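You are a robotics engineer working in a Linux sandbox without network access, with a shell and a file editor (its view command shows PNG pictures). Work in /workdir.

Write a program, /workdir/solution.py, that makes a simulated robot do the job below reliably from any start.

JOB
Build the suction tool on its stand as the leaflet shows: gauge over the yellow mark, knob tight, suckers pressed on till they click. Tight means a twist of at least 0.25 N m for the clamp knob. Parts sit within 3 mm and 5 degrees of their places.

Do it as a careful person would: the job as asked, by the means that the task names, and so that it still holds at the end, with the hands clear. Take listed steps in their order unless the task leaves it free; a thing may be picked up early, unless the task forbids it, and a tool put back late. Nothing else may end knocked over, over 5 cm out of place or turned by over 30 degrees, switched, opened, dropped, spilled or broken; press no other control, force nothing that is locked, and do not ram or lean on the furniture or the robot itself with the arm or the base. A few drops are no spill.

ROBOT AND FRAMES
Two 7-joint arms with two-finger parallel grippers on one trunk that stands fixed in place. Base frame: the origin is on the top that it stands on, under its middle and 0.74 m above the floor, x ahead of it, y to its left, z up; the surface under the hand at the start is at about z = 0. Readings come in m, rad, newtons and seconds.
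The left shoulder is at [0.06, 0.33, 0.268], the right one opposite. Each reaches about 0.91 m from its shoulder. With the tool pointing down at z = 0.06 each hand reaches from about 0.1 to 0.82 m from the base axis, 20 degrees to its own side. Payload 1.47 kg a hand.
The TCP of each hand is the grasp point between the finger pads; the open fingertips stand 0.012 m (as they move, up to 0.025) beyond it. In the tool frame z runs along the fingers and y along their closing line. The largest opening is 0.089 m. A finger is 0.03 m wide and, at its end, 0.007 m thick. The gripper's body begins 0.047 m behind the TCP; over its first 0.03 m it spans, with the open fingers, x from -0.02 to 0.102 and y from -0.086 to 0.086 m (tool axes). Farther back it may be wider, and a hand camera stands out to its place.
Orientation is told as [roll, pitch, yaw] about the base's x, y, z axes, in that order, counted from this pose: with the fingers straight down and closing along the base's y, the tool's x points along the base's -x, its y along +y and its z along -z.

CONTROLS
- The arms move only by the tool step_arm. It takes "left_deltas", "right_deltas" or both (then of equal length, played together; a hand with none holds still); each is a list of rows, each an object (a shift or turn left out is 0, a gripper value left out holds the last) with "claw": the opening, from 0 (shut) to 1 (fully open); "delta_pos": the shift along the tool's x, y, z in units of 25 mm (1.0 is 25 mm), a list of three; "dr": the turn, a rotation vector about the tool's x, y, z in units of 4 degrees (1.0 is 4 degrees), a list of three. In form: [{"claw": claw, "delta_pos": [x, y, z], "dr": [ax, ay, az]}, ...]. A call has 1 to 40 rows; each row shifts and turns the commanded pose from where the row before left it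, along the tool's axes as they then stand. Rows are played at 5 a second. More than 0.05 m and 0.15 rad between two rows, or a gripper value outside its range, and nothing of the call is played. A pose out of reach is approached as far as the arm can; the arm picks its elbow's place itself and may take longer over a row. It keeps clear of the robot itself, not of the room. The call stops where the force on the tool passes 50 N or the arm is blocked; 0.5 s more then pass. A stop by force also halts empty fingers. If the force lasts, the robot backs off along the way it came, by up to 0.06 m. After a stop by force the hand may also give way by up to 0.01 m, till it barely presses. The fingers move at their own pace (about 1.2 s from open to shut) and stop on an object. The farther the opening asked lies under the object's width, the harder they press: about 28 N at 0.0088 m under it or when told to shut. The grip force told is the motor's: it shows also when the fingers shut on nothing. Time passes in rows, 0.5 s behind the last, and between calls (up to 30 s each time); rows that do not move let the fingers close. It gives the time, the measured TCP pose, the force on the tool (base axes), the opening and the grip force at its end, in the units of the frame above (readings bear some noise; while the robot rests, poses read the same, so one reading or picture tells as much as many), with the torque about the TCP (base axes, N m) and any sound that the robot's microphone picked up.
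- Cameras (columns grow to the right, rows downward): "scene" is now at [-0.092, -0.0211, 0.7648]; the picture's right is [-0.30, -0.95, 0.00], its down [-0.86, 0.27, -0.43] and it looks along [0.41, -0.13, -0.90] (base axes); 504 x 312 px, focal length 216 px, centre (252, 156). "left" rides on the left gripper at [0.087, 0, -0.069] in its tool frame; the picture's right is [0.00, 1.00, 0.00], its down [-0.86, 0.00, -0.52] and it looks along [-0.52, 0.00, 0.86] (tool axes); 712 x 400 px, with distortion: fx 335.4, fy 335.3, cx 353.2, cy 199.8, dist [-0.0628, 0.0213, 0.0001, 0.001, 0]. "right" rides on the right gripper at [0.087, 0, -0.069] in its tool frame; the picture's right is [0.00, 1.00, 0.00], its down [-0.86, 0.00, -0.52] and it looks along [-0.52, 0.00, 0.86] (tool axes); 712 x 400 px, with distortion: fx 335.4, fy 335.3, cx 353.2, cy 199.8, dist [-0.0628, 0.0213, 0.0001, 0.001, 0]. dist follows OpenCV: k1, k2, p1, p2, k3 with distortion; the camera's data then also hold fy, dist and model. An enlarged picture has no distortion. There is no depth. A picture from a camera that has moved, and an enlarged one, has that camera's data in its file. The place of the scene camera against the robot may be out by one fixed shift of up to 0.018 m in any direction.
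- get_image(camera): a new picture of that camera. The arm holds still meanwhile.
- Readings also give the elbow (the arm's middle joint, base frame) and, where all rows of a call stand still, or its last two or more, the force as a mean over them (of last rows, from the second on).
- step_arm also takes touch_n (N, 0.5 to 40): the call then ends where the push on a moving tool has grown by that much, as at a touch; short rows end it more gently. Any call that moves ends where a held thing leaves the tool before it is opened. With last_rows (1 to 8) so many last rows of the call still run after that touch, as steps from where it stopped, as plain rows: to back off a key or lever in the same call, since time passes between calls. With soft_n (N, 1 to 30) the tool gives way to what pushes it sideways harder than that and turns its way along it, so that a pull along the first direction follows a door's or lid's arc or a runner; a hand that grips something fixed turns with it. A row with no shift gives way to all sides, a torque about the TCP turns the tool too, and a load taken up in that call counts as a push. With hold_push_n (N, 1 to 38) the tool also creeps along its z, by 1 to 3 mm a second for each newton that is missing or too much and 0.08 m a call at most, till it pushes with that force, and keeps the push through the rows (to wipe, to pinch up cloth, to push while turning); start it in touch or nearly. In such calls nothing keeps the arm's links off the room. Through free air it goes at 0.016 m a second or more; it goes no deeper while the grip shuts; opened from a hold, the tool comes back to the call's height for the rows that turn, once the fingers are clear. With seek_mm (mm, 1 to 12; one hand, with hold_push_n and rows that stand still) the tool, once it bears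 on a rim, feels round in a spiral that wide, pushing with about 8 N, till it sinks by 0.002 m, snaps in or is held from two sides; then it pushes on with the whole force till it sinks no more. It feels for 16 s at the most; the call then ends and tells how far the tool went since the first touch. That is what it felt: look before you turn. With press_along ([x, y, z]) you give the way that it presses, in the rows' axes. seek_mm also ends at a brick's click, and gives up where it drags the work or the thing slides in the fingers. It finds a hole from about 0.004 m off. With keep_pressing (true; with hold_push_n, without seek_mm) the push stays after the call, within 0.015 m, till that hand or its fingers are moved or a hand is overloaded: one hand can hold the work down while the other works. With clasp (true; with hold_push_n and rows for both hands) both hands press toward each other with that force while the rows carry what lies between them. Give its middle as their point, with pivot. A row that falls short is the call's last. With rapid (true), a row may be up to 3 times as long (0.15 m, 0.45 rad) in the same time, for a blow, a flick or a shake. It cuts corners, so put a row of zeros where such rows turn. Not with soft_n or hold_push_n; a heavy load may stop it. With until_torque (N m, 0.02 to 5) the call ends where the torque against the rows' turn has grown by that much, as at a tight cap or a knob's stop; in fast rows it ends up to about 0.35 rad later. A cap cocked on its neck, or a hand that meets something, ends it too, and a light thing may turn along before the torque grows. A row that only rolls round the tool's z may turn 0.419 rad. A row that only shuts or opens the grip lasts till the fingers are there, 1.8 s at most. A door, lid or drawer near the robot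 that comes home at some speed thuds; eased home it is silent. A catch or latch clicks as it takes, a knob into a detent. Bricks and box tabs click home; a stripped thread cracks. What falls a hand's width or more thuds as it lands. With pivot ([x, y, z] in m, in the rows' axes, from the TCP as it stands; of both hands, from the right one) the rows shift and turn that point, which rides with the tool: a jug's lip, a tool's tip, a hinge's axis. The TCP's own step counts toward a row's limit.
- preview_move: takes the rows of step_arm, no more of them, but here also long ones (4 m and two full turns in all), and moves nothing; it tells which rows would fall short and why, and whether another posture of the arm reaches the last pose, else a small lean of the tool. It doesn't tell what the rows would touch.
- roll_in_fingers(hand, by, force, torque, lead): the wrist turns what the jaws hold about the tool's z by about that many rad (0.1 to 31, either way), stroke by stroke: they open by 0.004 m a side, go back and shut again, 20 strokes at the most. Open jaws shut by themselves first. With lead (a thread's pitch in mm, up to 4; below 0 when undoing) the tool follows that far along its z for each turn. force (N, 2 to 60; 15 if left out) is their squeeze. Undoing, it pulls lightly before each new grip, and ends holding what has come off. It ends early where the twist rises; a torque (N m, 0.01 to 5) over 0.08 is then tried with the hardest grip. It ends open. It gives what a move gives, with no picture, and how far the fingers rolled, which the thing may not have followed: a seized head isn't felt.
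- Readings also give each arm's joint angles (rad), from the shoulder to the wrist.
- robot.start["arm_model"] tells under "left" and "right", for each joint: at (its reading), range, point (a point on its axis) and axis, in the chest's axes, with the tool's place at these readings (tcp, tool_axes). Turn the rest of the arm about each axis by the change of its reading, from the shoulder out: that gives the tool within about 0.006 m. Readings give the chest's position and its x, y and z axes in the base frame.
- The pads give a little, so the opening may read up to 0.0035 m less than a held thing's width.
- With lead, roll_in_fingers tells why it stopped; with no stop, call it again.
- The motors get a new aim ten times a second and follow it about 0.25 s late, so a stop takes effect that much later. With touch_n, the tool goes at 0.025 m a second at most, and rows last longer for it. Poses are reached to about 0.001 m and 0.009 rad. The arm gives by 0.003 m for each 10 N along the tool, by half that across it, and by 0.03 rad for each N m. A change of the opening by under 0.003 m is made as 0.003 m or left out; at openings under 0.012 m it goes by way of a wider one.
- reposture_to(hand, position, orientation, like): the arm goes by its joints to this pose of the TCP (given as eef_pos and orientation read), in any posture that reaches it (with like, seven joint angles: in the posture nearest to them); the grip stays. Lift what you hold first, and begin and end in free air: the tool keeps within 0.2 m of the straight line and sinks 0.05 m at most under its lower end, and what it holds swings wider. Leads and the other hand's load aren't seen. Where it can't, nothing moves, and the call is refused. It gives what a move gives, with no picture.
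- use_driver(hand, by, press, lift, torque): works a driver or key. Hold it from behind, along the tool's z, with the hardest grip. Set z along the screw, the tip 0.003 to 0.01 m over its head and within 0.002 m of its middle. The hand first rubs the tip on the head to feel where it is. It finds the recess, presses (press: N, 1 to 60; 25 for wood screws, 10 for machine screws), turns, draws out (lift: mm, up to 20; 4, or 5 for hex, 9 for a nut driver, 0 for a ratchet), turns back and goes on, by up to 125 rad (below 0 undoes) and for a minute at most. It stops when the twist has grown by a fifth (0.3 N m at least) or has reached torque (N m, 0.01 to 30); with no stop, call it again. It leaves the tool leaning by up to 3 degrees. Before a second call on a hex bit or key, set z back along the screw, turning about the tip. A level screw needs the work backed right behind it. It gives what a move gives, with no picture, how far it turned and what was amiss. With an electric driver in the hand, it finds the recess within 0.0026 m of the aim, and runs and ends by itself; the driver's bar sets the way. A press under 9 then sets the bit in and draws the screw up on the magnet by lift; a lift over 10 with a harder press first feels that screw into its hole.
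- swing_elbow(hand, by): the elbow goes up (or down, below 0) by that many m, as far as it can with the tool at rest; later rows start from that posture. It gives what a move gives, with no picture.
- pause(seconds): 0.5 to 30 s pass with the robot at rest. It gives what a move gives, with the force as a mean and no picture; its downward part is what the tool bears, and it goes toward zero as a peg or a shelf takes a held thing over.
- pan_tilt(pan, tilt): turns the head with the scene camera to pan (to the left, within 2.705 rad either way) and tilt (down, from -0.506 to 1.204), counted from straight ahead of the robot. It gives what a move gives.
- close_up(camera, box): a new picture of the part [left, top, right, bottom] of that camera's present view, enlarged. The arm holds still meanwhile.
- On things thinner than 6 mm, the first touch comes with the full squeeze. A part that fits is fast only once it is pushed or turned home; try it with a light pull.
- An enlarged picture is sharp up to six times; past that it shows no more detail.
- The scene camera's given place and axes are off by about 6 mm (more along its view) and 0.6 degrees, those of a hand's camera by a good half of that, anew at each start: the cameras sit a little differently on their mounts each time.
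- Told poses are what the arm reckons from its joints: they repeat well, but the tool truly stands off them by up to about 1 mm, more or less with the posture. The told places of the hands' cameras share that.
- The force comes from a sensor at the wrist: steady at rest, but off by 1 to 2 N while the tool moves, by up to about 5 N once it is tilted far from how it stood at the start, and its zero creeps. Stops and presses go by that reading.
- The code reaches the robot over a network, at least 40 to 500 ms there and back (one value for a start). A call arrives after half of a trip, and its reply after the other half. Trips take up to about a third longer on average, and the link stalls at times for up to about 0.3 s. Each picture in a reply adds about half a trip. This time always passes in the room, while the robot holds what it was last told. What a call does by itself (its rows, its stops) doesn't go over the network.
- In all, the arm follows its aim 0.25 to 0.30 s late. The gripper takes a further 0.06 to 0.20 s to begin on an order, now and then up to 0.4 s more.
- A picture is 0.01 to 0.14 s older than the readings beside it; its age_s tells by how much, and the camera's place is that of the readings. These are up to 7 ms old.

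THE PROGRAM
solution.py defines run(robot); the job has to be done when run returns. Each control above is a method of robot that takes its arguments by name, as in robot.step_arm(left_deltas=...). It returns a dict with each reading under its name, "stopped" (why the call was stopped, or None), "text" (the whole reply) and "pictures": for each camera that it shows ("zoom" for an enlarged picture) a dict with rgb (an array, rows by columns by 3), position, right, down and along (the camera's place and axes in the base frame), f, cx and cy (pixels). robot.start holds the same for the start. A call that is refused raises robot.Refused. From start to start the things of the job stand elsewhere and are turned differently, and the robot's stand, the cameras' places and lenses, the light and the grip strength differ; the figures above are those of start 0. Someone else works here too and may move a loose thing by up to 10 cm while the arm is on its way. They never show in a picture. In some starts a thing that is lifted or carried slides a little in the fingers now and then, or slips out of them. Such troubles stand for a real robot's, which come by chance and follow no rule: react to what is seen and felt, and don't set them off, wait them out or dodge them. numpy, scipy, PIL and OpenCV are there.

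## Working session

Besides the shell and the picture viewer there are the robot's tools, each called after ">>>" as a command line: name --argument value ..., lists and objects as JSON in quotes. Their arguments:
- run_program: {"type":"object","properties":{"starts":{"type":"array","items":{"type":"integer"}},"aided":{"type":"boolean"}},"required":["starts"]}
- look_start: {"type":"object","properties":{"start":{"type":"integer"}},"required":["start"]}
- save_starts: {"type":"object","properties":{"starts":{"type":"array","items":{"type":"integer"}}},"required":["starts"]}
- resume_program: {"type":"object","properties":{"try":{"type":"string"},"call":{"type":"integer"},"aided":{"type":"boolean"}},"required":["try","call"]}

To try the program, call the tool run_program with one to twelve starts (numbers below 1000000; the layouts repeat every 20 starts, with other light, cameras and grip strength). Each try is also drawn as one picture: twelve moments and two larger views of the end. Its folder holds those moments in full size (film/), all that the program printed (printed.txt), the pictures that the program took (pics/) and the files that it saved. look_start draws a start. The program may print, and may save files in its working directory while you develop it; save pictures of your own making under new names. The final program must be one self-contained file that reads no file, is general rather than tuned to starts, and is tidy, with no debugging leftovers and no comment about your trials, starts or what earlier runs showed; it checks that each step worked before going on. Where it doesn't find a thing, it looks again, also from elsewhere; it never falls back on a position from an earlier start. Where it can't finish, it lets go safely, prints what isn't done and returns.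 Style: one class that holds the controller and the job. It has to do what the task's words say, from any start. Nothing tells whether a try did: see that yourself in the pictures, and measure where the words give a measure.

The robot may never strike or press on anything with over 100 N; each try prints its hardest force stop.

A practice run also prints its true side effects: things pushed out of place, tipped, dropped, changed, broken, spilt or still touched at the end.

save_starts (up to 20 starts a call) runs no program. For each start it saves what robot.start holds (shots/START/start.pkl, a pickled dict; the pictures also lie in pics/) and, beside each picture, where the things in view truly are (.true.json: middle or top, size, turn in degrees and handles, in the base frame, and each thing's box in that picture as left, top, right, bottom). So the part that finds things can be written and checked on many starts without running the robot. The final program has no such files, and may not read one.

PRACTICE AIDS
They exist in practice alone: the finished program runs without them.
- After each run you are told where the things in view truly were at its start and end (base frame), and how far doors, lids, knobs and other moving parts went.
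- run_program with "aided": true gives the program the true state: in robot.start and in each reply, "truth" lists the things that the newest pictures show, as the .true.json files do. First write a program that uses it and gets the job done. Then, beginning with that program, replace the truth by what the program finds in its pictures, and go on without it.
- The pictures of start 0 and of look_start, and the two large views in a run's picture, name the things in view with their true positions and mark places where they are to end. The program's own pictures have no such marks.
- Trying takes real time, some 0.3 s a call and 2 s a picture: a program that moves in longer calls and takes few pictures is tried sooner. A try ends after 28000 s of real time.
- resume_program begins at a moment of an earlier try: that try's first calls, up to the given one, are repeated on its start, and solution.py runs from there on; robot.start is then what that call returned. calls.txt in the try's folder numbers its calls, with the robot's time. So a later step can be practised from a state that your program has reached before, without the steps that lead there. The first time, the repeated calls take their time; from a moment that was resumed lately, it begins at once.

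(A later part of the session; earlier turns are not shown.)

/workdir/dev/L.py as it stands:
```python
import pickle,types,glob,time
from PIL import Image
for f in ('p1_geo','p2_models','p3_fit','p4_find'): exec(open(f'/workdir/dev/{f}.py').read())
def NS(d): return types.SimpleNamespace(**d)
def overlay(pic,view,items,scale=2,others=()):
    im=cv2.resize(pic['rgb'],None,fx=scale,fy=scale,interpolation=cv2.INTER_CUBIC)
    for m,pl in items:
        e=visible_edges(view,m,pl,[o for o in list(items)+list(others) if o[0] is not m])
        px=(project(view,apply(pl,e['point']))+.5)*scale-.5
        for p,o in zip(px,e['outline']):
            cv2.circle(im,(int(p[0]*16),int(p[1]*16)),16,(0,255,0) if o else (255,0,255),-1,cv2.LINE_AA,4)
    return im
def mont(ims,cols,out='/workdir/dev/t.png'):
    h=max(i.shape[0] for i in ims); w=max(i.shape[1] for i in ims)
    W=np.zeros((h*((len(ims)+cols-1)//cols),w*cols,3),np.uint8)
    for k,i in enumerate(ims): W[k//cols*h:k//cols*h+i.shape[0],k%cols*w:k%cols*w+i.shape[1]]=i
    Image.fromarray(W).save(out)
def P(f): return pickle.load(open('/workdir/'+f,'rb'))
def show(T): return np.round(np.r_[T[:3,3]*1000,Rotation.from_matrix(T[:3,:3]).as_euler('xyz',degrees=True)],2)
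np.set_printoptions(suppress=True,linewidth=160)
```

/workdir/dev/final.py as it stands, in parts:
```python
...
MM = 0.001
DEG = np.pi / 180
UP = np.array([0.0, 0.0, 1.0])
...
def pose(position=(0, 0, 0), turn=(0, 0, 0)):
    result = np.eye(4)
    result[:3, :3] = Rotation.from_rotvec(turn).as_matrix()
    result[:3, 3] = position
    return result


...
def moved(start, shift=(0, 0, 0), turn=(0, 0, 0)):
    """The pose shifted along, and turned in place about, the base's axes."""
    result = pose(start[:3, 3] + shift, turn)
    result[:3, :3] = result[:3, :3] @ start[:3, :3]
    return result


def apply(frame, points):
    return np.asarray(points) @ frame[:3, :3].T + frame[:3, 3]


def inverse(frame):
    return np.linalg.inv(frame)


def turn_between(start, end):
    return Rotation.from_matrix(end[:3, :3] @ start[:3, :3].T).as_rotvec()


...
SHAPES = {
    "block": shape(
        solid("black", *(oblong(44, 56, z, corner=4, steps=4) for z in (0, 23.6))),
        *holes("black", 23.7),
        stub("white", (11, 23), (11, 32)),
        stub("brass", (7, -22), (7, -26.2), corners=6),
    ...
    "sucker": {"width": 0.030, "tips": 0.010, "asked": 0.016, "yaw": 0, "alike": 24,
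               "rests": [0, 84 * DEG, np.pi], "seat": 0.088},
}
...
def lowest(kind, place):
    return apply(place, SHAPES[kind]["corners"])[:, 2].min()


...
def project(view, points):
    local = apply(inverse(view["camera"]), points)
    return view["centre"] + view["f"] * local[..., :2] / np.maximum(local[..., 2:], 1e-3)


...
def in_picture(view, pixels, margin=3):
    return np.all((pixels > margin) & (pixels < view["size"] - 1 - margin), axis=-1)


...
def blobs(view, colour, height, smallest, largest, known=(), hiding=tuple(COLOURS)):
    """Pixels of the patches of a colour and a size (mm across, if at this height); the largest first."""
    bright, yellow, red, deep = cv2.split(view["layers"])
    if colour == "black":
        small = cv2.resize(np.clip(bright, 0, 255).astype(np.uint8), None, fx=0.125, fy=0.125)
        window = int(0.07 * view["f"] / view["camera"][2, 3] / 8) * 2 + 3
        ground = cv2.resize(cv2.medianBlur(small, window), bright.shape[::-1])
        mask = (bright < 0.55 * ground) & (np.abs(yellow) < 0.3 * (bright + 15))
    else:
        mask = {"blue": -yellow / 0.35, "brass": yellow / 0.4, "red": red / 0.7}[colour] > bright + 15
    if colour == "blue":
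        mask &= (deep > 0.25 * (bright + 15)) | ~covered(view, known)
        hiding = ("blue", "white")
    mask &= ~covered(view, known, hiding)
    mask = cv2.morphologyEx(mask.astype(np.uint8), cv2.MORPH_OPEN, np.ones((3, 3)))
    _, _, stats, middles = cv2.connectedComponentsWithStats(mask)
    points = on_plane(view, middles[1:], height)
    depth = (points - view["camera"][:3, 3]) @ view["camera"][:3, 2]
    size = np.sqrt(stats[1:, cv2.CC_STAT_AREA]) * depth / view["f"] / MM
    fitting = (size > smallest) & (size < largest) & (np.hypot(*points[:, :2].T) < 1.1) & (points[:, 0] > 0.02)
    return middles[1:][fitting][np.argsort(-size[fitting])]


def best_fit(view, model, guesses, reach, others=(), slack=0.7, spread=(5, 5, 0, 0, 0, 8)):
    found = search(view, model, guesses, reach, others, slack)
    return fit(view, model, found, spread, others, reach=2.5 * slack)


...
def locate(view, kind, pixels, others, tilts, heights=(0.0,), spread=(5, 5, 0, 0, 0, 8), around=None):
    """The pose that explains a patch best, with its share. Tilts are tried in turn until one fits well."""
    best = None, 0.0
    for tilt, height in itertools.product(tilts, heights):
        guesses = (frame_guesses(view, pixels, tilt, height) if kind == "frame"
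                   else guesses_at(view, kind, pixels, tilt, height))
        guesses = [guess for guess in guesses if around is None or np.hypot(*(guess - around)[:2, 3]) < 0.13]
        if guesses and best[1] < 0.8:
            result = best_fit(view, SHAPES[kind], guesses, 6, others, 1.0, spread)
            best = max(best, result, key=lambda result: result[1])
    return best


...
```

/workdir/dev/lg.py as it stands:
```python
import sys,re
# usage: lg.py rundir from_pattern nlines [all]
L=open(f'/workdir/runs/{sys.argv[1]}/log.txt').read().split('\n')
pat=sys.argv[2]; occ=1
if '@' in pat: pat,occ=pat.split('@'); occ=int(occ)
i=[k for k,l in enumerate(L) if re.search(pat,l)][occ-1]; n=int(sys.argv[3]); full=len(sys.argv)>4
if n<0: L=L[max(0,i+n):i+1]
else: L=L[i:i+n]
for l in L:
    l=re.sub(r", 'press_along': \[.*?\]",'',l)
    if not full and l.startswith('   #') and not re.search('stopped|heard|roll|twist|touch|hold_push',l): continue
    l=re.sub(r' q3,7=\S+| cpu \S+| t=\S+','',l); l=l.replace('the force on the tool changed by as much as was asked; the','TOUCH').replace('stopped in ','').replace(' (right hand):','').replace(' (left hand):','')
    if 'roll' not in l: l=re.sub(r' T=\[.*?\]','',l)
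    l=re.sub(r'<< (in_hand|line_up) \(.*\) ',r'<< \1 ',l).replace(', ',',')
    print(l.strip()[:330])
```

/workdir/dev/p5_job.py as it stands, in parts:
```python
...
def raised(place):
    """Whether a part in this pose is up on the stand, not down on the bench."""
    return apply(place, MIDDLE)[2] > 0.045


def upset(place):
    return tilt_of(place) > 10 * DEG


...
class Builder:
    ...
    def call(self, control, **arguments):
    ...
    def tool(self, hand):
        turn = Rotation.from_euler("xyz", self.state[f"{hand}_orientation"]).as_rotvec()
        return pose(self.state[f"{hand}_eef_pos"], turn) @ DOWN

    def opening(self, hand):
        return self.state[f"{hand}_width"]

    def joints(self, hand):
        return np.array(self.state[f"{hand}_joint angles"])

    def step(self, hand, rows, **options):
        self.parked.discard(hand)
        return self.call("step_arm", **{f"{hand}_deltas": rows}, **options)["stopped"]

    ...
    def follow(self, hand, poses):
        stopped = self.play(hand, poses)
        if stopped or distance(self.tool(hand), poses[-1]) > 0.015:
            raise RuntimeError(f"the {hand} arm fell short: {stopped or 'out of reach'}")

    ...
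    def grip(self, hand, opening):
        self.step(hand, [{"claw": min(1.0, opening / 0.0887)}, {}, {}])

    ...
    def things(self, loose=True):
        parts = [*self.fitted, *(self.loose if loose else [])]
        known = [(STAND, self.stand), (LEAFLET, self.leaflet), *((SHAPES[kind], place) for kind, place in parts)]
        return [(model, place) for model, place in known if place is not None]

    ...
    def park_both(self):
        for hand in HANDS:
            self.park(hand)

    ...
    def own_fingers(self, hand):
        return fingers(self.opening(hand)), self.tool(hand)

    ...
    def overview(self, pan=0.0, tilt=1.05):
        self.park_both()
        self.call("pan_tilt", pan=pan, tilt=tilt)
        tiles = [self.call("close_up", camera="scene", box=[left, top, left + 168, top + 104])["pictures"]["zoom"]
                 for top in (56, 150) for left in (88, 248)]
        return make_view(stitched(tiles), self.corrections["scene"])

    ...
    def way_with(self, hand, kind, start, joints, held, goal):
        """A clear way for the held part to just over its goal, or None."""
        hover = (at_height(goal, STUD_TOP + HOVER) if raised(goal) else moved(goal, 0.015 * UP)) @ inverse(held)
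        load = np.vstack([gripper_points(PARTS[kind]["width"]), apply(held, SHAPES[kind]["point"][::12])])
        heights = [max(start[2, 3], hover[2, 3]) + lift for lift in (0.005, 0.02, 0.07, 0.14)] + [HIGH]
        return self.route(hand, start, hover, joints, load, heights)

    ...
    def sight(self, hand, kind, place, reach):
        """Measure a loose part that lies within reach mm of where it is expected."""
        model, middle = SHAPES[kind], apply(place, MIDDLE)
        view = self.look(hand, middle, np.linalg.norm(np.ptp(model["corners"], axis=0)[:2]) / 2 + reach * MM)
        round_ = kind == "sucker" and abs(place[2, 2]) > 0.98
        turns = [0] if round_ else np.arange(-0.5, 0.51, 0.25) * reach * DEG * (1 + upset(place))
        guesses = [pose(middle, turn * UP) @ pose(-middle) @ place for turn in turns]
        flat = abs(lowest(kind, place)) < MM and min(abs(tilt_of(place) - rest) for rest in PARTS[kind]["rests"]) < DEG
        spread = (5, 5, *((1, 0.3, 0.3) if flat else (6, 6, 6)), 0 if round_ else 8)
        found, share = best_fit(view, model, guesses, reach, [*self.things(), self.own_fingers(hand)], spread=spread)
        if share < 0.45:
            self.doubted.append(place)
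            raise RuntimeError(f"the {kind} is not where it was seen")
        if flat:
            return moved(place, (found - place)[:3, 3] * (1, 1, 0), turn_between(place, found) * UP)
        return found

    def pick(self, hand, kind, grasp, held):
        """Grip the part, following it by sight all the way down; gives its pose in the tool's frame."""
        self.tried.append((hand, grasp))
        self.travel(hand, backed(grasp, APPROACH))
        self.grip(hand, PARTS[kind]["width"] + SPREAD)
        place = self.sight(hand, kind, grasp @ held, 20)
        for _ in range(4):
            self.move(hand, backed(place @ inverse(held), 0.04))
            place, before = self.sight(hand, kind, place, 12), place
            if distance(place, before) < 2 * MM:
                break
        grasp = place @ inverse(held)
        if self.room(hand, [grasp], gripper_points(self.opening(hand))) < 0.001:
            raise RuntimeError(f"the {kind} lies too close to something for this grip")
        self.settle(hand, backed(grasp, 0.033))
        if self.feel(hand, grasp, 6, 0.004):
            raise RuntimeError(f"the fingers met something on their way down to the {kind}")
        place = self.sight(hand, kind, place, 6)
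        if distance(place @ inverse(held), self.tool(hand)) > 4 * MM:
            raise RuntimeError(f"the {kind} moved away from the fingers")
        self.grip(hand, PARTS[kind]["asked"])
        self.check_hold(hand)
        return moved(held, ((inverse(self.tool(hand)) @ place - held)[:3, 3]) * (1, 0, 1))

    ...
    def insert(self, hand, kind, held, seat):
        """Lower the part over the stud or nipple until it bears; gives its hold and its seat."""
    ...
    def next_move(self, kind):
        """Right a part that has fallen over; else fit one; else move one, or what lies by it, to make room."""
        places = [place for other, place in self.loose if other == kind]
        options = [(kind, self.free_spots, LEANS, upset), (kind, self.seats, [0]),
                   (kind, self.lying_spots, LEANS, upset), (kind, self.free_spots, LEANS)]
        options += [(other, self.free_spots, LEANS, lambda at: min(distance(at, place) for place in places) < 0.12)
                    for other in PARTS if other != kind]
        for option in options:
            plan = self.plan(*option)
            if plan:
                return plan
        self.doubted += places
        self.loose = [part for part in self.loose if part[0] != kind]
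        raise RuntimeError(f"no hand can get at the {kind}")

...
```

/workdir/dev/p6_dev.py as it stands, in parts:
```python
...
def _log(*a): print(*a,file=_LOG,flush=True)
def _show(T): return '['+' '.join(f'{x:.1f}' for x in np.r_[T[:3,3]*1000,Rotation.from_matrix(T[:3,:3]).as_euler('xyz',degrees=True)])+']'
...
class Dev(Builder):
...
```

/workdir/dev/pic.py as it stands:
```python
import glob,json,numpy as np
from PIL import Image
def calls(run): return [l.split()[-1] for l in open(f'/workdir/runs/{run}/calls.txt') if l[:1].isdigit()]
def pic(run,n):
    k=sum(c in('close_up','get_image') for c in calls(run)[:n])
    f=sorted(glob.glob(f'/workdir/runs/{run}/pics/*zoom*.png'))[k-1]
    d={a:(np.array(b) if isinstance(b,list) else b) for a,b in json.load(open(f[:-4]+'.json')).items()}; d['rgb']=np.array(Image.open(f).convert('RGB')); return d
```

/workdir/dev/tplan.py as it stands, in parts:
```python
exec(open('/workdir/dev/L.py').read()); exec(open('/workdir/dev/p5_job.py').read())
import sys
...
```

```bash
cd /workdir && python3 dev/st.py 024; for s in 0 3 6 2; do echo == $s; grep -E "note_parts|^!! work|next_move|heard|<< sight.*true tilt [1-9]" runs/024_start$s/log.txt | grep -v "snap" | sed -E 's/ +/ /g; s/F=\[.*q3,7=\S+//' | cut -c1-250; done
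```

```text
024_start0 
  l-bl !!the block is not where it was seen 
  l-bl | t76 
  r-fr | t100 
  l-kn | t127 S121 t121 R18 R15 R3! 
  l-su 0221/13.8 | t130 S123 t123 P142 <snap> P141 
  r-su 0221/13.8 | t130 S124 t124 <snap> P142 
  r-su 0221/14.5 DOWN 
  r-su 0221/14.0 <thud> !!the part is not between the fingers 
  r-su 0221/14.5 DOWN 
  r-su 0221/13.7 DOWN 
  r-su 0221/14.0 | t130 S123 t123 <snap> P142 
  r-su 0221/14.3 DOWN 
  r-su 0221/14.1 <thud> !!the part is not between the fingers 
  r-su 0211/13.1 DOWN 
  l-su 0221/14.4 DOWN 
  l-su 0224/13.6 | t130 S124 t124 <snap> P141
024_start2 
  l-bl | t76 
  l-fr | t104 S98 t98 
  r-kn | t122 R18 R16 R2! 
  r-su !!the sucker is not where it was seen 
  r-su 0221/13.7 | t130 S124 t124 <snap> P142 
  l-su 0221/12.7 | t130 S122 t122 <snap> P141 
  r-su 0221/13.4 DOWN 
  r-su 0221/13.5 | t130 S124 t124 P143 <snap> P142 
  l-su 0221/13.9 DOWN 
  l-su 0221/13.2 | t130 S123 t123 <snap> P141
024_start3 
  r-bl DOWN 
  r-bl | t104 S73 t73 
  r-fr | t123 S99 t99 
  r-kn | t120 R19 R15 R2! 
  r-su !!the sucker is not where it was seen 
  r-su !!the sucker is not where it was seen 
  r-su !!the sucker is not where it was seen 
  r-su 0212/14.9 | t131 S125 t124 <snap> P142 
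  r-su 0229/17.8 DOWN 
  r-su 0216/14.9 | t132 S124 t124 P143 <snap> P142 
  r-su 0216/15.9 | t131 S123 t124 P143 <snap> P142 
  r-su 0216/15.1 DOWN 
  r-su 0216/15.5 | t130 S125 t125 P143 <snap> P142
024_start6 
  l-bl !!the part is not between the fingers 
  l-bl | t76 
  l-fr !!the part is not between the fingers !!no hand can get at the frame !!no hand can get at the frame !!no hand can get at the frame 
  l-fr | t110 S104 t104 
  l-kn | t121 R19 R15 R2! 
  l-su 0218/13.4 | t132 S124 t124 <snap> P141 
  l-su 0218/12.2 | t128 S121 t121 P143 <snap> P142 
  l-su 0218/12.5 DOWN 
  l-su 0218/12.8 | t132 S125 t125 <snap> P142 
  l-su 0218/13.1 DOWN 
  l-su 0218/11.8 | t124 P142 <snap> P141
== 0
<< note_parts pic48 None kn(221,-11,0) su(129,-191,0) su(194,-349,0) su(238,-228,0) bl(226,-108,0) su(353,-206,0) fr(229,184,0) cpu 7.9
<< next_move (left,block,[225.7 -107.7 25.6 -180.0 0.0 -94.4],[0.0 0.0 25.6 180.0 0.0 180.0],[339.0 -100.3 50.0 0.0 0.0 -179.9]) cpu 0.2
!! work_on the block is not where it was seen
<< note_parts pic58 left su(128,-192,0) kn(220,-12,0) su(354,-206,0) bl(144,-95,0) fr(226,183,0) su(194,-349,0) su(238,-228,0) cpu 3.9
<< next_move (left,block,[144.3 -95.0 25.6 -180.0 0.0 -91.3],[-0.0 0.0 25.6 180.0 0.0 180.0],[339.0 -100.3 50.0 0.0 0.0 -179.9]) cpu 0.2
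<< note_parts pic90 None kn(221,-11,0) su(129,-191,0) su(194,-349,0) su(238,-228,0) su(353,-206,0) fr(229,184,0) cpu 4.4
<< next_move (right,frame,[228.9 183.7 25.4 -180.0 0.0 71.0],[0.0 -0.0 25.4 180.0 0.0 -90.0],[339.8 -100.4 74.0 0.0 0.0 179.7]) cpu 0.2
<< note_parts pic121 None kn(221,-11,0) su(194,-349,0) su(129,-191,0) su(238,-228,0) su(353,-206,0) cpu 3.6
<< next_move (left,knob,[221.4 -11.3 29.9 180.0 0.0 -150.9],[0.0 -0.0 29.9 180.0 0.0 90.0],[339.0 -100.3 84.0 0.0 0.0 -179.9]) cpu 0.1
<< note_parts pic161 None su(129,-191,0) su(194,-349,0) su(238,-228,0) su(353,-206,0) cpu 1.7
<< next_move (left,sucker,[237.9 -227.7 34.7 180.0 0.0 -75.0],[0.0 0.0 34.7 180.0 0.0 180.0],[306.7 -41.3 88.0 0.0 0.0 119.6]) cpu 1.6
<< note_parts pic205 None su(129,-191,0) su(194,-349,0) su(353,-206,0) cpu 1.7
<< next_move (right,sucker,[352.9 -206.0 34.7 180.0 0.0 -90.0],[0.0 0.0 34.7 180.0 0.0 180.0],[373.7 -159.8 88.0 0.0 0.0 134.6]) cpu 0.4
<< note_parts pic241 None su(194,-349,0) su(129,-191,0) cpu 1.6
<< next_move (right,sucker,[133.3 -184.3 32.8 -180.0 27.7 60.0],[8.4 0.0 32.6 -180.0 -27.7 -180.0],[200.5 40.3 0.0 0.0 0.0 -120.3]) cpu 3.9
<< note_parts pic258 right su(200,39,0) su(194,-349,0) cpu 0.1
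<< next_move (right,sucker,[199.6 38.7 34.7 180.0 0.0 74.9],[0.0 0.0 34.7 180.0 0.0 180.0],[374.7 -41.8 88.0 0.0 0.0 -150.4]) cpu 0.5
 #271 step r t=648.6 n=24 [201.6 39.2 212.3 0.2 0.0 -105.8]  stopped in row 9 (right hand): the held thing left the tool; the commanded pose is now the heard: thud
!! work_on the part is not between the fingers
<< note_parts pic276 right su(195,-353,0) su(152,-27,84) cpu 0.7
<< next_move (right,sucker,[143.6 -43.1 30.6 180.0 -0.9 60.6],[17.9 -0.0 18.8 180.0 -83.1 180.0],[284.9 144.9 12.1 0.0 84.0 179.7]) cpu 4.8
<< sight [153.4 -27.3 12.1 0.0 84.0 -123.3] ERR [-0.6, -0.4, -0.4] tilt 84.0 true tilt 84 cpu 0.3
<< sight [153.1 -27.0 12.1 0.0 84.0 -123.3] ERR [-0.8, -0.1, -0.4] tilt 84.0 true tilt 84 cpu 0.3
<< sight [153.3 -26.7 12.1 0.0 84.0 -123.3] ERR [-0.6, 0.2, -0.4] tilt 84.0 true tilt 84 cpu 0.2
<< note_parts pic293 right su(285,145,84) su(195,-353,0) cpu 0.5
<< next_move (right,sucker,[256.2 145.5 29.8 180.0 -42.5 -0.2],[9.5 0.0 32.8 180.0 -41.5 180.0],[338.8 -310.4 0.0 0.0 0.0 119.7]) cpu 2.3
<< sight [285.3 145.6 12.1 0.0 84.0 179.8] ERR [-0.1, -0.4, 0.6] tilt 84.0 true tilt 84 cpu 0.3
<< sight [284.9 145.5 12.1 0.0 84.0 179.7] ERR [-0.5, -0.5, 0.6] tilt 84.0 true tilt 84 cpu 0.3
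<< sight [285.1 145.5 12.1 0.0 84.0 179.8] ERR [-0.4, -0.4, 0.6] tilt 84.0 true tilt 84 cpu 0.2
<< note_parts pic311 right su(339,-310,0) su(193,-347,0) cpu 1.3
<< next_move (right,sucker,[338.7 -309.7 34.7 180.0 0.0 0.9],[0.0 0.0 34.7 180.0 0.0 180.0],[374.7 -41.8 88.0 0.0 0.0 -150.4]) cpu 0.4
<< note_parts pic347 None su(194,-349,0) cpu 2.0
<< next_move (right,sucker,[201.5 -351.1 32.8 180.0 27.7 -15.1],[8.4 0.0 32.6 -180.0 -27.7 -180.0],[200.5 40.3 0.0 0.0 0.0 -120.3]) cpu 2.3
<< note_parts pic365 right su(200,39,0) cpu 0.1
<< next_move (right,sucker,[199.7 39.0 34.7 180.0 0.0 74.9],[0.0 0.0 34.7 180.0 0.0 180.0],[305.7 -159.3 88.0 0.0 0.0 -165.4]) cpu 0.3
 #378 step r t=838.7 n=22 [241.1 -37.2 145.7 0.0 0.4 -128.7]  stopped in row 12 (right hand): the held thing left the tool; the commanded pose is now th heard: thud
!! work_on the part is not between the fingers
<< note_parts pic383 right su(191,31,180) cpu 0.7
<< next_move (right,sucker,[198.8 38.8 29.9 180.0 41.5 45.0],[-7.3 -0.0 8.5 0.0 41.5 0.0],[264.0 132.9 12.1 0.0 -84.0 -120.3]) cpu 3.7
<< sight [190.8 30.6 28.4 180.0 -0.0 45.0] ERR [-0.2, -0.4, -1.1] tilt 180.0 true tilt 180 cpu 0.2
<< sight [190.5 30.8 28.4 180.0 -0.0 45.0] ERR [-0.5, -0.2, -1.1] tilt 180.0 true tilt 180 cpu 0.2
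<< sight [191.7 31.5 28.4 180.0 -0.0 45.0] ERR [0.7, 0.5, -1.1] tilt 180.0 true tilt 180 cpu 0.2
<< note_parts pic400 right su(264,136,84) cpu 0.7
<< next_move (left,sucker,[279.7 163.3 27.7 180.0 -56.3 -119.8],[4.6 0.0 35.1 180.0 -27.7 180.0],[200.5 40.3 0.0 0.0 0.0 29.7]) cpu 0.4
<< sight [263.0 135.5 12.1 -0.0 84.0 60.2] ERR [-0.9, 0.1, 0.6] tilt 84.0 true tilt 84 cpu 0.3
<< sight [263.6 136.0 12.1 -0.0 84.0 60.3] ERR [-0.2, 0.5, 0.6] tilt 84.0 true tilt 84 cpu 0.3
<< sight [263.7 136.3 12.1 -0.0 84.0 60.2] ERR [-0.1, 0.8, 0.6] tilt 84.0 true tilt 84 cpu 0.2
<< note_parts pic419 left su(201,42,0) cpu 2.7
<< next_move (left,sucker,[200.8 41.5 34.7 180.0 0.0 -75.2],[0.0 0.0 34.7 180.0 0.0 180.0],[305.7 -159.3 88.0 0.0 0.0 164.6]) cpu 0.2
== 3
<< note_parts pic48 None kn(319,-23,0) su(519,-276,0) su(729,-301,0) su(445,-189,0) bl(177,-264,0) su(516,-187,0) fr(156,6,0) cpu 5.2
<< next_move (right,block,[183.1 -263.0 27.6 180.0 27.7 8.5],[7.2 0.0 27.3 180.0 -27.7 180.0],[373.5 -469.4 0.0 0.0 0.0 135.4]) cpu 0.3
<< note_parts pic64 right bl(373,-469,0) su(517,-271,0) su(442,-183,0) kn(319,-23,0) su(729,-301,0) su(516,-187,0) fr(156,6,0) cpu 2.3
<< next_move (right,block,[372.8 -469.4 25.6 180.0 0.0 -44.3],[-0.0 -0.0 25.6 180.0 0.0 180.0],[346.7 -147.8 50.0 0.0 0.0 -134.6]) cpu 0.1
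<< note_parts pic96 None kn(320,-23,0) su(519,-276,0) su(729,-301,0) su(445,-189,0) su(516,-187,0) fr(156,6,0) cpu 3.9
<< next_move (right,frame,[155.8 5.6 25.4 180.0 0.0 119.8],[-0.0 0.0 25.4 180.0 0.0 -90.0],[346.7 -147.8 74.0 0.0 0.0 -134.6]) cpu 0.1
<< note_parts pic131 None kn(319,-23,0) su(519,-276,0) su(729,-301,0) su(516,-187,0) su(445,-189,0) cpu 3.0
<< next_move (right,knob,[319.5 -22.7 29.9 -180.0 0.0 84.2],[-0.0 0.0 29.9 180.0 0.0 -90.0],[346.7 -147.8 84.0 0.0 0.0 150.4]) cpu 0.1
<< note_parts pic169 None su(519,-276,0) su(729,-301,0) su(516,-187,0) su(445,-189,0) cpu 1.2
<< next_move (right,sucker,[518.8 -275.8 34.7 180.0 0.0 0.0],[0.0 0.0 34.7 -180.0 0.0 -180.0],[412.9 -164.8 88.0 0.0 0.0 -179.4]) cpu 0.5
!! work_on the sucker is not where it was seen
<< note_parts pic179 right su(443,-189,0) su(514,-187,0) su(453,-333,84) su(729,-301,0) cpu 0.6
<< next_move (right,sucker,[472.9 -311.5 29.8 -180.0 -42.5 -133.7],[9.5 0.0 32.8 -180.0 -41.5 -180.0],[348.3 -395.3 0.0 0.0 0.0 75.4]) cpu 0.3
!! work_on the sucker is not where it was seen
<< note_parts pic186 right su(514,-187,0) su(443,-189,0) su(453,-332,84) su(729,-301,0) cpu 1.2
<< next_move (right,sucker,[472.4 -310.1 29.8 -180.0 -42.5 -130.9],[9.5 0.0 32.8 180.0 -41.5 180.0],[348.3 -395.3 0.0 0.0 0.0 75.4]) cpu 0.4
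!! work_on the sucker is not where it was seen
<< note_parts pic193 right su(514,-188,0) su(727,-300,0) su(443,-189,0) su(465,-321,180) cpu 0.7
<< next_move (right,sucker,[514.2 -187.6 34.7 -180.0 0.0 -105.1],[0.0 0.0 34.7 -180.0 0.0 -180.0],[412.9 -164.8 88.0 0.0 0.0 165.6]) cpu 1.7
<< note_parts pic231 None su(729,-301,0) su(451,-331,84) su(443,-189,0) ODD sucker[0.462, -0.323, 0.013] tilt 72 cpu 1.5
<< next_move (right,sucker,[475.1 -314.4 29.8 180.0 42.5 35.1],[-9.5 0.0 32.8 -180.0 41.5 -180.0],[172.3 24.3 0.0 0.0 0.0 -44.6]) cpu 0.6
<< sight [448.9 -329.7 12.1 0.0 -84.0 -144.9] ERR [-1.3, 1.5, 0.6] tilt 84.0 true tilt 72 cpu 0.2
<< sight [446.6 -325.4 12.1 0.0 -84.0 -155.0] ERR [-2.4, 3.7, 0.6] tilt 84.0 true tilt 72 cpu 0.2
<< sight [447.4 -325.2 12.1 0.0 -84.0 -156.6] ERR [-1.4, 3.5, 0.6] tilt 84.0 true tilt 72 cpu 0.2
<< sight [447.6 -325.4 12.1 0.0 -84.0 -157.2] ERR [-1.1, 3.2, 0.6] tilt 84.0 true tilt 72 cpu 0.2
<< note_parts pic252 right su(178,32,0) su(729,-301,0) su(443,-189,0) ODD sucker[0.462, -0.323, 0.013] tilt 72 cpu 0.1
<< next_move (right,sucker,[177.6 31.6 34.7 180.0 0.0 74.9],[0.0 -0.0 34.7 180.0 0.0 180.0],[328.6 -82.2 88.0 0.0 0.0 -134.4]) cpu 0.4
<< note_parts pic294 None su(729,-301,0) su(443,-189,0) cpu 1.2
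<< next_move (right,sucker,[729.3 -300.5 34.7 180.0 0.0 -0.0],[-0.0 0.0 34.7 180.0 0.0 180.0],[281.0 -130.7 88.0 0.0 0.0 -134.4]) cpu 0.6
<< note_parts pic339 None su(443,-189,0) cpu 1.3
<< next_move (right,sucker,[452.8 -194.8 30.5 180.0 41.5 -30.1],[11.9 -0.0 30.1 180.0 -41.5 180.0],[347.9 -345.8 0.0 0.0 0.0 135.4]) cpu 1.5
<< note_parts pic357 right su(345,-344,0) cpu 0.7
<< next_move (right,sucker,[345.1 -344.1 34.7 180.0 0.0 -0.2],[0.0 0.0 34.7 180.0 0.0 180.0],[365.2 -213.4 88.0 0.0 0.0 -134.4]) cpu 0.2
== 6
<< note_parts pic52 None kn(418,127,0) su(237,-99,0) su(422,275,0) su(403,358,0) bl(218,313,0) su(190,221,0) fr(458,499,0) cpu 7.6
<< next_move (left,block,[219.7 319.0 27.6 -180.0 27.7 71.5],[7.2 0.0 27.3 180.0 27.7 0.0],[305.1 409.8 0.0 0.0 0.0 89.9]) cpu 1.1
!! work_on the part is not between the fingers
<< note_parts pic69 left kn(419,127,0) su(423,275,0) bl(255,305,0) su(190,219,0) su(236,-102,0) su(403,358,0) fr(458,499,0) cpu 6.6
<< next_move (left,block,[255.3 305.2 25.6 180.0 0.0 -26.9],[0.0 0.0 25.6 -180.0 0.0 -180.0],[339.8 199.7 50.0 0.0 0.0 179.9]) cpu 0.1
<< note_parts pic101 None kn(419,127,0) su(238,-99,0) su(422,275,0) su(403,358,0) su(190,221,0) fr(458,499,0) cpu 4.0
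<< next_move (left,frame,[458.1 498.8 25.4 180.0 0.0 -12.6],[0.0 0.0 25.4 180.0 0.0 -90.0],[339.8 199.7 74.0 0.0 0.0 -0.1]) cpu 0.1
!! work_on the part is not between the fingers
<< note_parts pic119 left su(422,275,0) su(403,358,0) su(189,219,0) fr(575,475,0) kn(419,127,0) su(238,-99,0) cpu 1.9
!! next_move no hand can get at the frame
!! work_on no hand can get at the frame
<< note_parts pic123 left su(403,358,0) su(422,275,0) su(189,219,0) fr(575,476,0) kn(419,127,0) su(238,-99,0) cpu 1.6
!! next_move no hand can get at the frame
!! work_on no hand can get at the frame
<< note_parts pic127 left su(422,275,0) su(403,358,0) su(189,219,0) fr(575,475,0) kn(419,127,0) su(238,-99,0) cpu 1.7
!! next_move no hand can get at the frame
!! work_on no hand can get at the frame
<< note_parts pic131 left su(422,275,0) su(403,358,0) fr(460,501,0) su(189,219,0) kn(419,155,90) su(238,-99,0) cpu 4.5
<< next_move (left,frame,[459.8 500.8 25.4 180.0 0.0 167.4],[-0.0 0.0 25.4 180.0 0.0 -90.0],[339.8 199.7 74.0 0.0 0.0 179.9]) cpu 0.1
<< note_parts pic166 None kn(419,127,0) su(237,-99,0) su(403,358,0) su(422,276,0) su(190,221,0) cpu 3.6
<< next_move (left,knob,[418.7 126.9 29.9 180.0 0.0 -37.1],[-0.0 0.0 29.9 180.0 0.0 -90.0],[339.8 199.7 84.0 0.0 0.0 59.9]) cpu 0.1
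<< note_parts pic204 None su(238,-99,0) su(403,358,0) su(422,276,0) su(190,221,0) cpu 1.6
<< next_move (left,sucker,[402.7 358.0 34.7 180.0 0.0 60.0],[0.0 0.0 34.7 -180.0 0.0 -180.0],[374.5 258.7 88.0 0.0 0.0 -120.5]) cpu 0.5
<< note_parts pic242 None su(237,-99,0) su(422,276,0) su(190,221,0) cpu 2.1
<< next_move (left,sucker,[237.5 -99.0 34.7 180.0 0.0 -60.1],[0.0 0.0 34.7 -180.0 0.0 -180.0],[373.5 140.7 88.0 0.0 0.0 149.5]) cpu 0.5
<< note_parts pic287 None su(422,276,0) su(190,221,0) cpu 1.7
<< next_move (left,sucker,[191.5 213.2 32.8 180.0 27.7 -75.1],[8.4 -0.0 32.6 180.0 -27.7 180.0],[199.6 60.0 0.0 0.0 0.0 89.9]) cpu 12.9
<< note_parts pic305 left su(199,60,0) su(422,276,0) cpu 0.7
<< next_move (left,sucker,[199.2 59.8 34.7 180.0 0.0 -60.1],[0.0 0.0 34.7 180.0 0.0 180.0],[305.5 141.3 88.0 0.0 0.0 149.5]) cpu 0.3
<< note_parts pic344 None su(422,276,0) cpu 1.8
<< next_move (left,sucker,[422.4 283.4 32.8 180.0 27.7 90.0],[8.4 0.0 32.6 180.0 -27.7 180.0],[340.1 409.7 0.0 0.0 0.0 -90.1]) cpu 1.3
<< note_parts pic361 left su(340,408,0) cpu 0.1
<< next_move (left,sucker,[340.1 408.1 34.7 180.0 0.0 15.0],[0.0 0.0 34.7 180.0 0.0 180.0],[306.5 259.3 88.0 0.0 0.0 164.5]) cpu 0.2
== 2
<< note_parts pic48 None kn(318,-393,0) su(316,-26,0) su(268,-214,0) su(408,-226,0) su(268,-78,0) bl(118,-84,0) fr(181,58,0) cpu 10.1
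<< next_move (left,block,[118.0 -84.2 25.6 -180.0 0.0 179.2],[0.0 0.0 25.6 180.0 0.0 -0.0],[345.2 -147.9 50.0 0.0 0.0 -135.3]) cpu 1.5
<< note_parts pic81 None kn(318,-393,0) su(316,-26,0) su(408,-226,0) su(268,-78,0) su(268,-214,0) fr(181,58,0) cpu 5.7
<< next_move (left,frame,[181.2 58.1 25.4 180.0 0.0 -58.3],[-0.0 -0.0 25.4 180.0 0.0 -90.0],[345.2 -147.9 74.0 0.0 0.0 44.7]) cpu 0.1
<< note_parts pic114 None kn(318,-393,0) su(268,-78,0) su(316,-26,0) su(268,-214,0) su(408,-226,0) cpu 4.5
<< next_move (right,knob,[317.7 -393.2 29.9 180.0 0.0 -5.7],[0.0 0.0 29.9 180.0 0.0 90.0],[346.2 -149.1 84.0 0.0 0.0 -60.2]) cpu 0.1
<< note_parts pic151 None su(268,-78,0) su(316,-26,0) su(268,-214,0) su(408,-226,0) cpu 1.1
<< next_move (right,sucker,[316.3 -26.4 34.7 180.0 0.0 90.1],[0.0 0.0 34.7 180.0 0.0 180.0],[362.1 -214.1 88.0 0.0 0.0 -151.2]) cpu 0.6
!! work_on the sucker is not where it was seen
<< note_parts pic161 right su(378,-47,0) su(268,-77,0) su(409,-229,0) su(268,-214,0) cpu 0.6
<< next_move (right,sucker,[267.7 -77.4 34.7 180.0 0.0 135.1],[0.0 0.0 34.7 -180.0 0.0 -180.0],[362.1 -214.1 88.0 0.0 0.0 -76.2]) cpu 0.6
<< note_parts pic200 None su(377,-47,0) su(268,-214,0) su(409,-229,0) cpu 1.1
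<< next_move (left,sucker,[268.0 -214.4 34.7 -180.0 0.0 -135.1],[0.0 0.0 34.7 180.0 0.0 180.0],[329.4 -81.9 88.0 0.0 0.0 88.8]) cpu 0.5
<< note_parts pic237 None su(377,-47,0) su(409,-229,0) cpu 1.2
<< next_move (right,sucker,[416.3 -236.8 30.5 180.0 41.5 -45.2],[11.9 0.0 30.1 -180.0 -41.5 -180.0],[345.6 -347.1 0.0 0.0 0.0 134.8]) cpu 2.4
<< note_parts pic255 right su(342,-344,0) su(377,-47,0) cpu 0.6
<< next_move (right,sucker,[342.4 -343.8 34.7 180.0 0.0 -14.7],[0.0 0.0 34.7 180.0 0.0 180.0],[411.2 -167.0 88.0 0.0 0.0 -166.2]) cpu 0.4
<< note_parts pic301 None su(377,-47,0) cpu 1.4
<< next_move (left,sucker,[376.6 -43.1 34.2 180.0 -13.8 -90.0],[-4.3 0.0 34.1 -180.0 13.8 -180.0],[222.2 -223.0 0.0 0.0 0.0 104.8]) cpu 1.5
<< note_parts pic317 left su(224,-223,0) cpu 0.8
<< next_move (left,sucker,[223.5 -222.8 34.7 180.0 0.0 -89.9],[0.0 -0.0 34.7 -180.0 0.0 -180.0],[280.4 -129.0 88.0 0.0 0.0 58.8]) cpu 17.2
```

```bash
cd /workdir && cat > dev/t.py <<'E'
exec(open('/workdir/dev/L.py').read())
import sys; sys.path.insert(0,'dev')
from pic import pic
mont([pic('024_start6',n)['rgb'] for n in (119,131)]+[pic('024_start3',n)['rgb'] for n in (183,193)],2)
E
python3 dev/t.py; python3 dev/lg.py 024_start6 '!! work_on the part@2' -12 all | cut -c1-200
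```

```text
#108 step l n=1  [460.5 501.0 59.0 0.0 0.0 167.5] F=[-0.2,0.4,-0.2] w=0.0637/0.1
#109 step l n=1  [459.3 500.9 57.9 0.1 0.0 167.5] F=[-0.1,0.4,-0.2] w=0.0637/0.1
#110 step l n=1  [460.5 500.9 58.1 0.0 0.0 167.5] F=[-0.4,0.1,0.0] w=0.0637/0.0
#111 step l n=9 {'touch_n': 6} [459.0 502.0 26.4 0.1 0.0 167.5] F=[-0.3,0.1,0.1] w=0.0637/0.0
fit frame pic112 [459.9 501.0 0.7 -0.0 0.0 77.5] d=[0.5,-0.5,0.7] share 0.84
<< sight [459.9 501.0 0.0 0.0 0.0 77.5] ERR [-0.1,-1.0,0.0] tilt 0.0 true tilt 0
#113 step l n=3  [459.5 501.4 26.3 -0.3 0.0 167.4] F=[-0.6,-0.2,-0.3] w=0.04/27.5
<< pick [0.5 0.0 26.3 180.0 0.0 -90.0]
>> lift (left,frame)
#114 step l n=5  [459.0 501.3 55.9 -0.4 0.1 167.4] F=[-0.1,0.0,0.2] w=0.023/1.3 row 5 the held thing left the tool; the commanded pose is now the
#115 step l n=3  [459.0 501.3 55.9 -0.3 0.0 167.4] F=[0.3,-0.2,0.1] w=0.0/22.0
!! lift the part is not between the fingers
!! work_on the part is not between the fingers
```

View /workdir/dev/t.png

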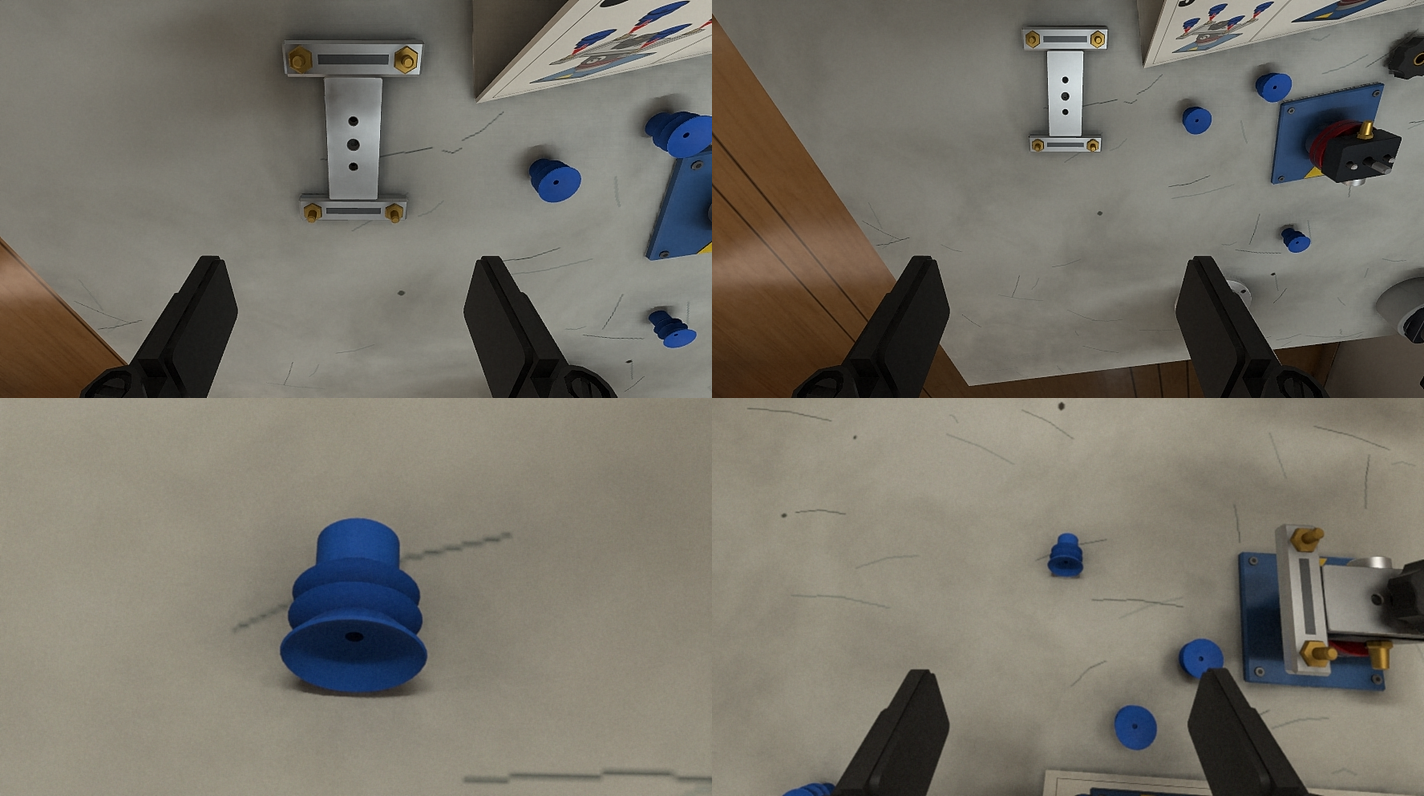

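```bash
cd /workdir && python3 - <<'E'
s=open('dev/p4_find.py').read()
s=s.replace('''    fitting = (size > smallest)''','''    whole = in_picture(view, stats[1:, :2], 0) & in_picture(view, stats[1:, :2] + stats[1:, 2:4], -1)
    fitting = whole & (size > smallest)''')
s=s.replace("(size < largest) & (np.hypot(*points[:, :2].T) < 1.1) & (points[:, 0] > 0.02)","(size < largest) & (np.hypot(*points[:, :2].T) < 1.1) & (points[:, 0] > 0.02)")
s=s.replace('''        guesses = [guess for guess in guesses if around is None or np.hypot(*(guess - around)[:2, 3]) < 0.13]
''','''        guesses = [guess for guess in guesses if (around is None or np.hypot(*(guess - around)[:2, 3]) < 0.13)
                   and in_picture(view, project(view, apply(guess, SHAPES[kind]["corners"]))).mean() > 0.9]
''')
open('dev/p4_find.py','w').write(s)
s=open('dev/p2_models.py').read()
s=s.replace('"rests": [0, 84 * DEG, np.pi]','"rests": [0, 84 * DEG, 71.5 * DEG, np.pi]')
open('dev/p2_models.py','w').write(s)
s=open('dev/p5_job.py').read()
def sub(a,b,new):
    global s
    i=s.index(a); j=s.index(b,i) if b else len(s)
    s=s[:i]+new+s[j:]
sub('        round_ = kind == "sucker" and abs','    def pick(','''        even = abs(place[2, 2]) > np.cos(DEG) and abs(lowest(kind, place)) < MM
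        turns = [0] if even and kind == "sucker" else np.arange(-0.5, 0.51, 0.25) * reach * DEG * (1 + upset(place))
        guesses = [pose(middle, turn * UP) @ pose(-middle) @ place for turn in turns]
        spread = (5, 5, *((1, 0.3, 0.3) if even else (4, 6, 6)), 8 * (len(turns) > 1))
        found, share = best_fit(view, model, guesses, reach, [*self.things(), self.own_fingers(hand)], spread=spread)
        if share < 0.45:
            self.doubted.append(place)
            raise RuntimeError(f"the {kind} is not where it was seen")
        if even:
            return moved(place, (found - place)[:3, 3] * (1, 1, 0), turn_between(place, found) * UP)
        return found

''')
s=s.replace("for lift in (0.005, 0.02, 0.07, 0.14)","for lift in (0.005, 0.02, 0.035, 0.07, 0.14)")
s=s.replace('''        self.doubted += places
''','''        self.park_both()
        self.doubted += places
''')
open('dev/p5_job.py','w').write(s)
E
cat > dev/p7_drop.py <<'E'

# ======== dev: let each part fall once on its way over the stand
_carry=Dev.carry
def _dropping(self,hand,kind,held,goal):
    st=self.__dict__.setdefault('_dropped',set())
    rng=self.__dict__.setdefault('_rng',np.random.default_rng(int(abs(self.stand[0,3])*1e7)))
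    n=len(self.fitted)
    if raised(goal) and n not in st and n in _DROP_AT:
        st.add(n)
        way=self.way_with(hand,kind,self.tool(hand),self.joints(hand),held,goal)
        far=rng.uniform(0.02,0.10)
        k=next(i for i,p in enumerate(way[0]) if np.hypot(*(p@held-self.stand)[:2,3])<far or i==len(way[0])-1)
        self.follow(hand,way[0][:k+1]); _log('DROP',kind,_show(inverse(self.stand)@self.tool(hand)@held))
        self.grip(hand,self.opening(hand)+.02); self.step(hand,[{}]*5)
        t=self.call('close_up',camera='scene',box=[88,56,416,254]).get('truth') or []
        for t_ in t:
            if kind in t_['name'] and all(np.hypot(*(np.array(t_['centre'])-p[:3,3])[:2])>.008 for k_,p in self.fitted+self.loose if k_==kind):
                _log('DROPPED at',np.round(apply(inverse(self.stand),t_['centre'])*1000).tolist(),t_['centre'],'tilt',t_['tilt'])
        raise RuntimeError('dev drop')
    return _carry(self,hand,kind,held,goal)
Dev.carry=_dropping
_DROP_AT=range(7)
E
cat > dev/mk.sh <<'E'
cd /workdir; cat dev/p1_geo.py dev/p2_models.py dev/p3_fit.py dev/p4_find.py dev/p5_job.py > dev/final.py
if [ "$1" = final ]; then cp dev/final.py solution.py; elif [ "$1" = drop ]; then cat dev/final.py dev/p6_dev.py dev/p7_drop.py > solution.py; else cat dev/final.py dev/p6_dev.py > solution.py; fi
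python3 -m py_compile solution.py
E
sed -i 's/    if raised(goal) and n not in st and n in _DROP_AT:/    if raised(goal) and n not in st and n in _DROP_AT:/' dev/p7_drop.py; sh dev/mk.sh drop; python3 dev/tsurvey.py | cut -c1-40
```

```text
0 8 1.2 9.5 su88 su94 su85 su86 su35 su5
1 7 0.0 8.0 le58 su89 su91 su90 su89 su2
2 7 0.0 11.5 le60 su82 su84 su91 su88 su
3 7 0.0 10.5 le59 su91 su91 su84 su88 su
4 7 0.0 8.3 le57 su91 su90 su87 su91 su2
5 7 0.0 8.2 le61 su87 su85 su89 su82 su2
6 7 0.0 8.0 su91 su89 su89 su93 su38 su5
7 7 0.0 12.7 le64 su92 su93 su39 su50 su
8 7 0.0 8.4 le64 su92 su34 su47 su48 su2
9 7 0.0 8.8 le57 su91 su90 su92 su89 su2
10 7 0.0 11.0 le59 su92 su91 su91 su90 s
11 7 0.0 9.2 le62 su90 su91 su86 su83 su
12 7 0.0 11.5 le59 su91 su90 su90 su88 s
13 7 0.0 11.8 le61 su83 su83 su89 su93 s
14 7 0.0 8.2 le58 su87 su92 su89 su90 su
15 7 0.0 9.0 su89 su92 su90 su91 su34 su
16 7 0.0 10.4 le56 su83 su88 su91 su82 s
17 7 0.0 9.0 le59 su88 su91 su90 su91 su
18 7 0.0 11.6 le57 su85 su90 su84 su88 s
19 7 0.0 12.1 le59 su89 su88 su88 su86 s
```

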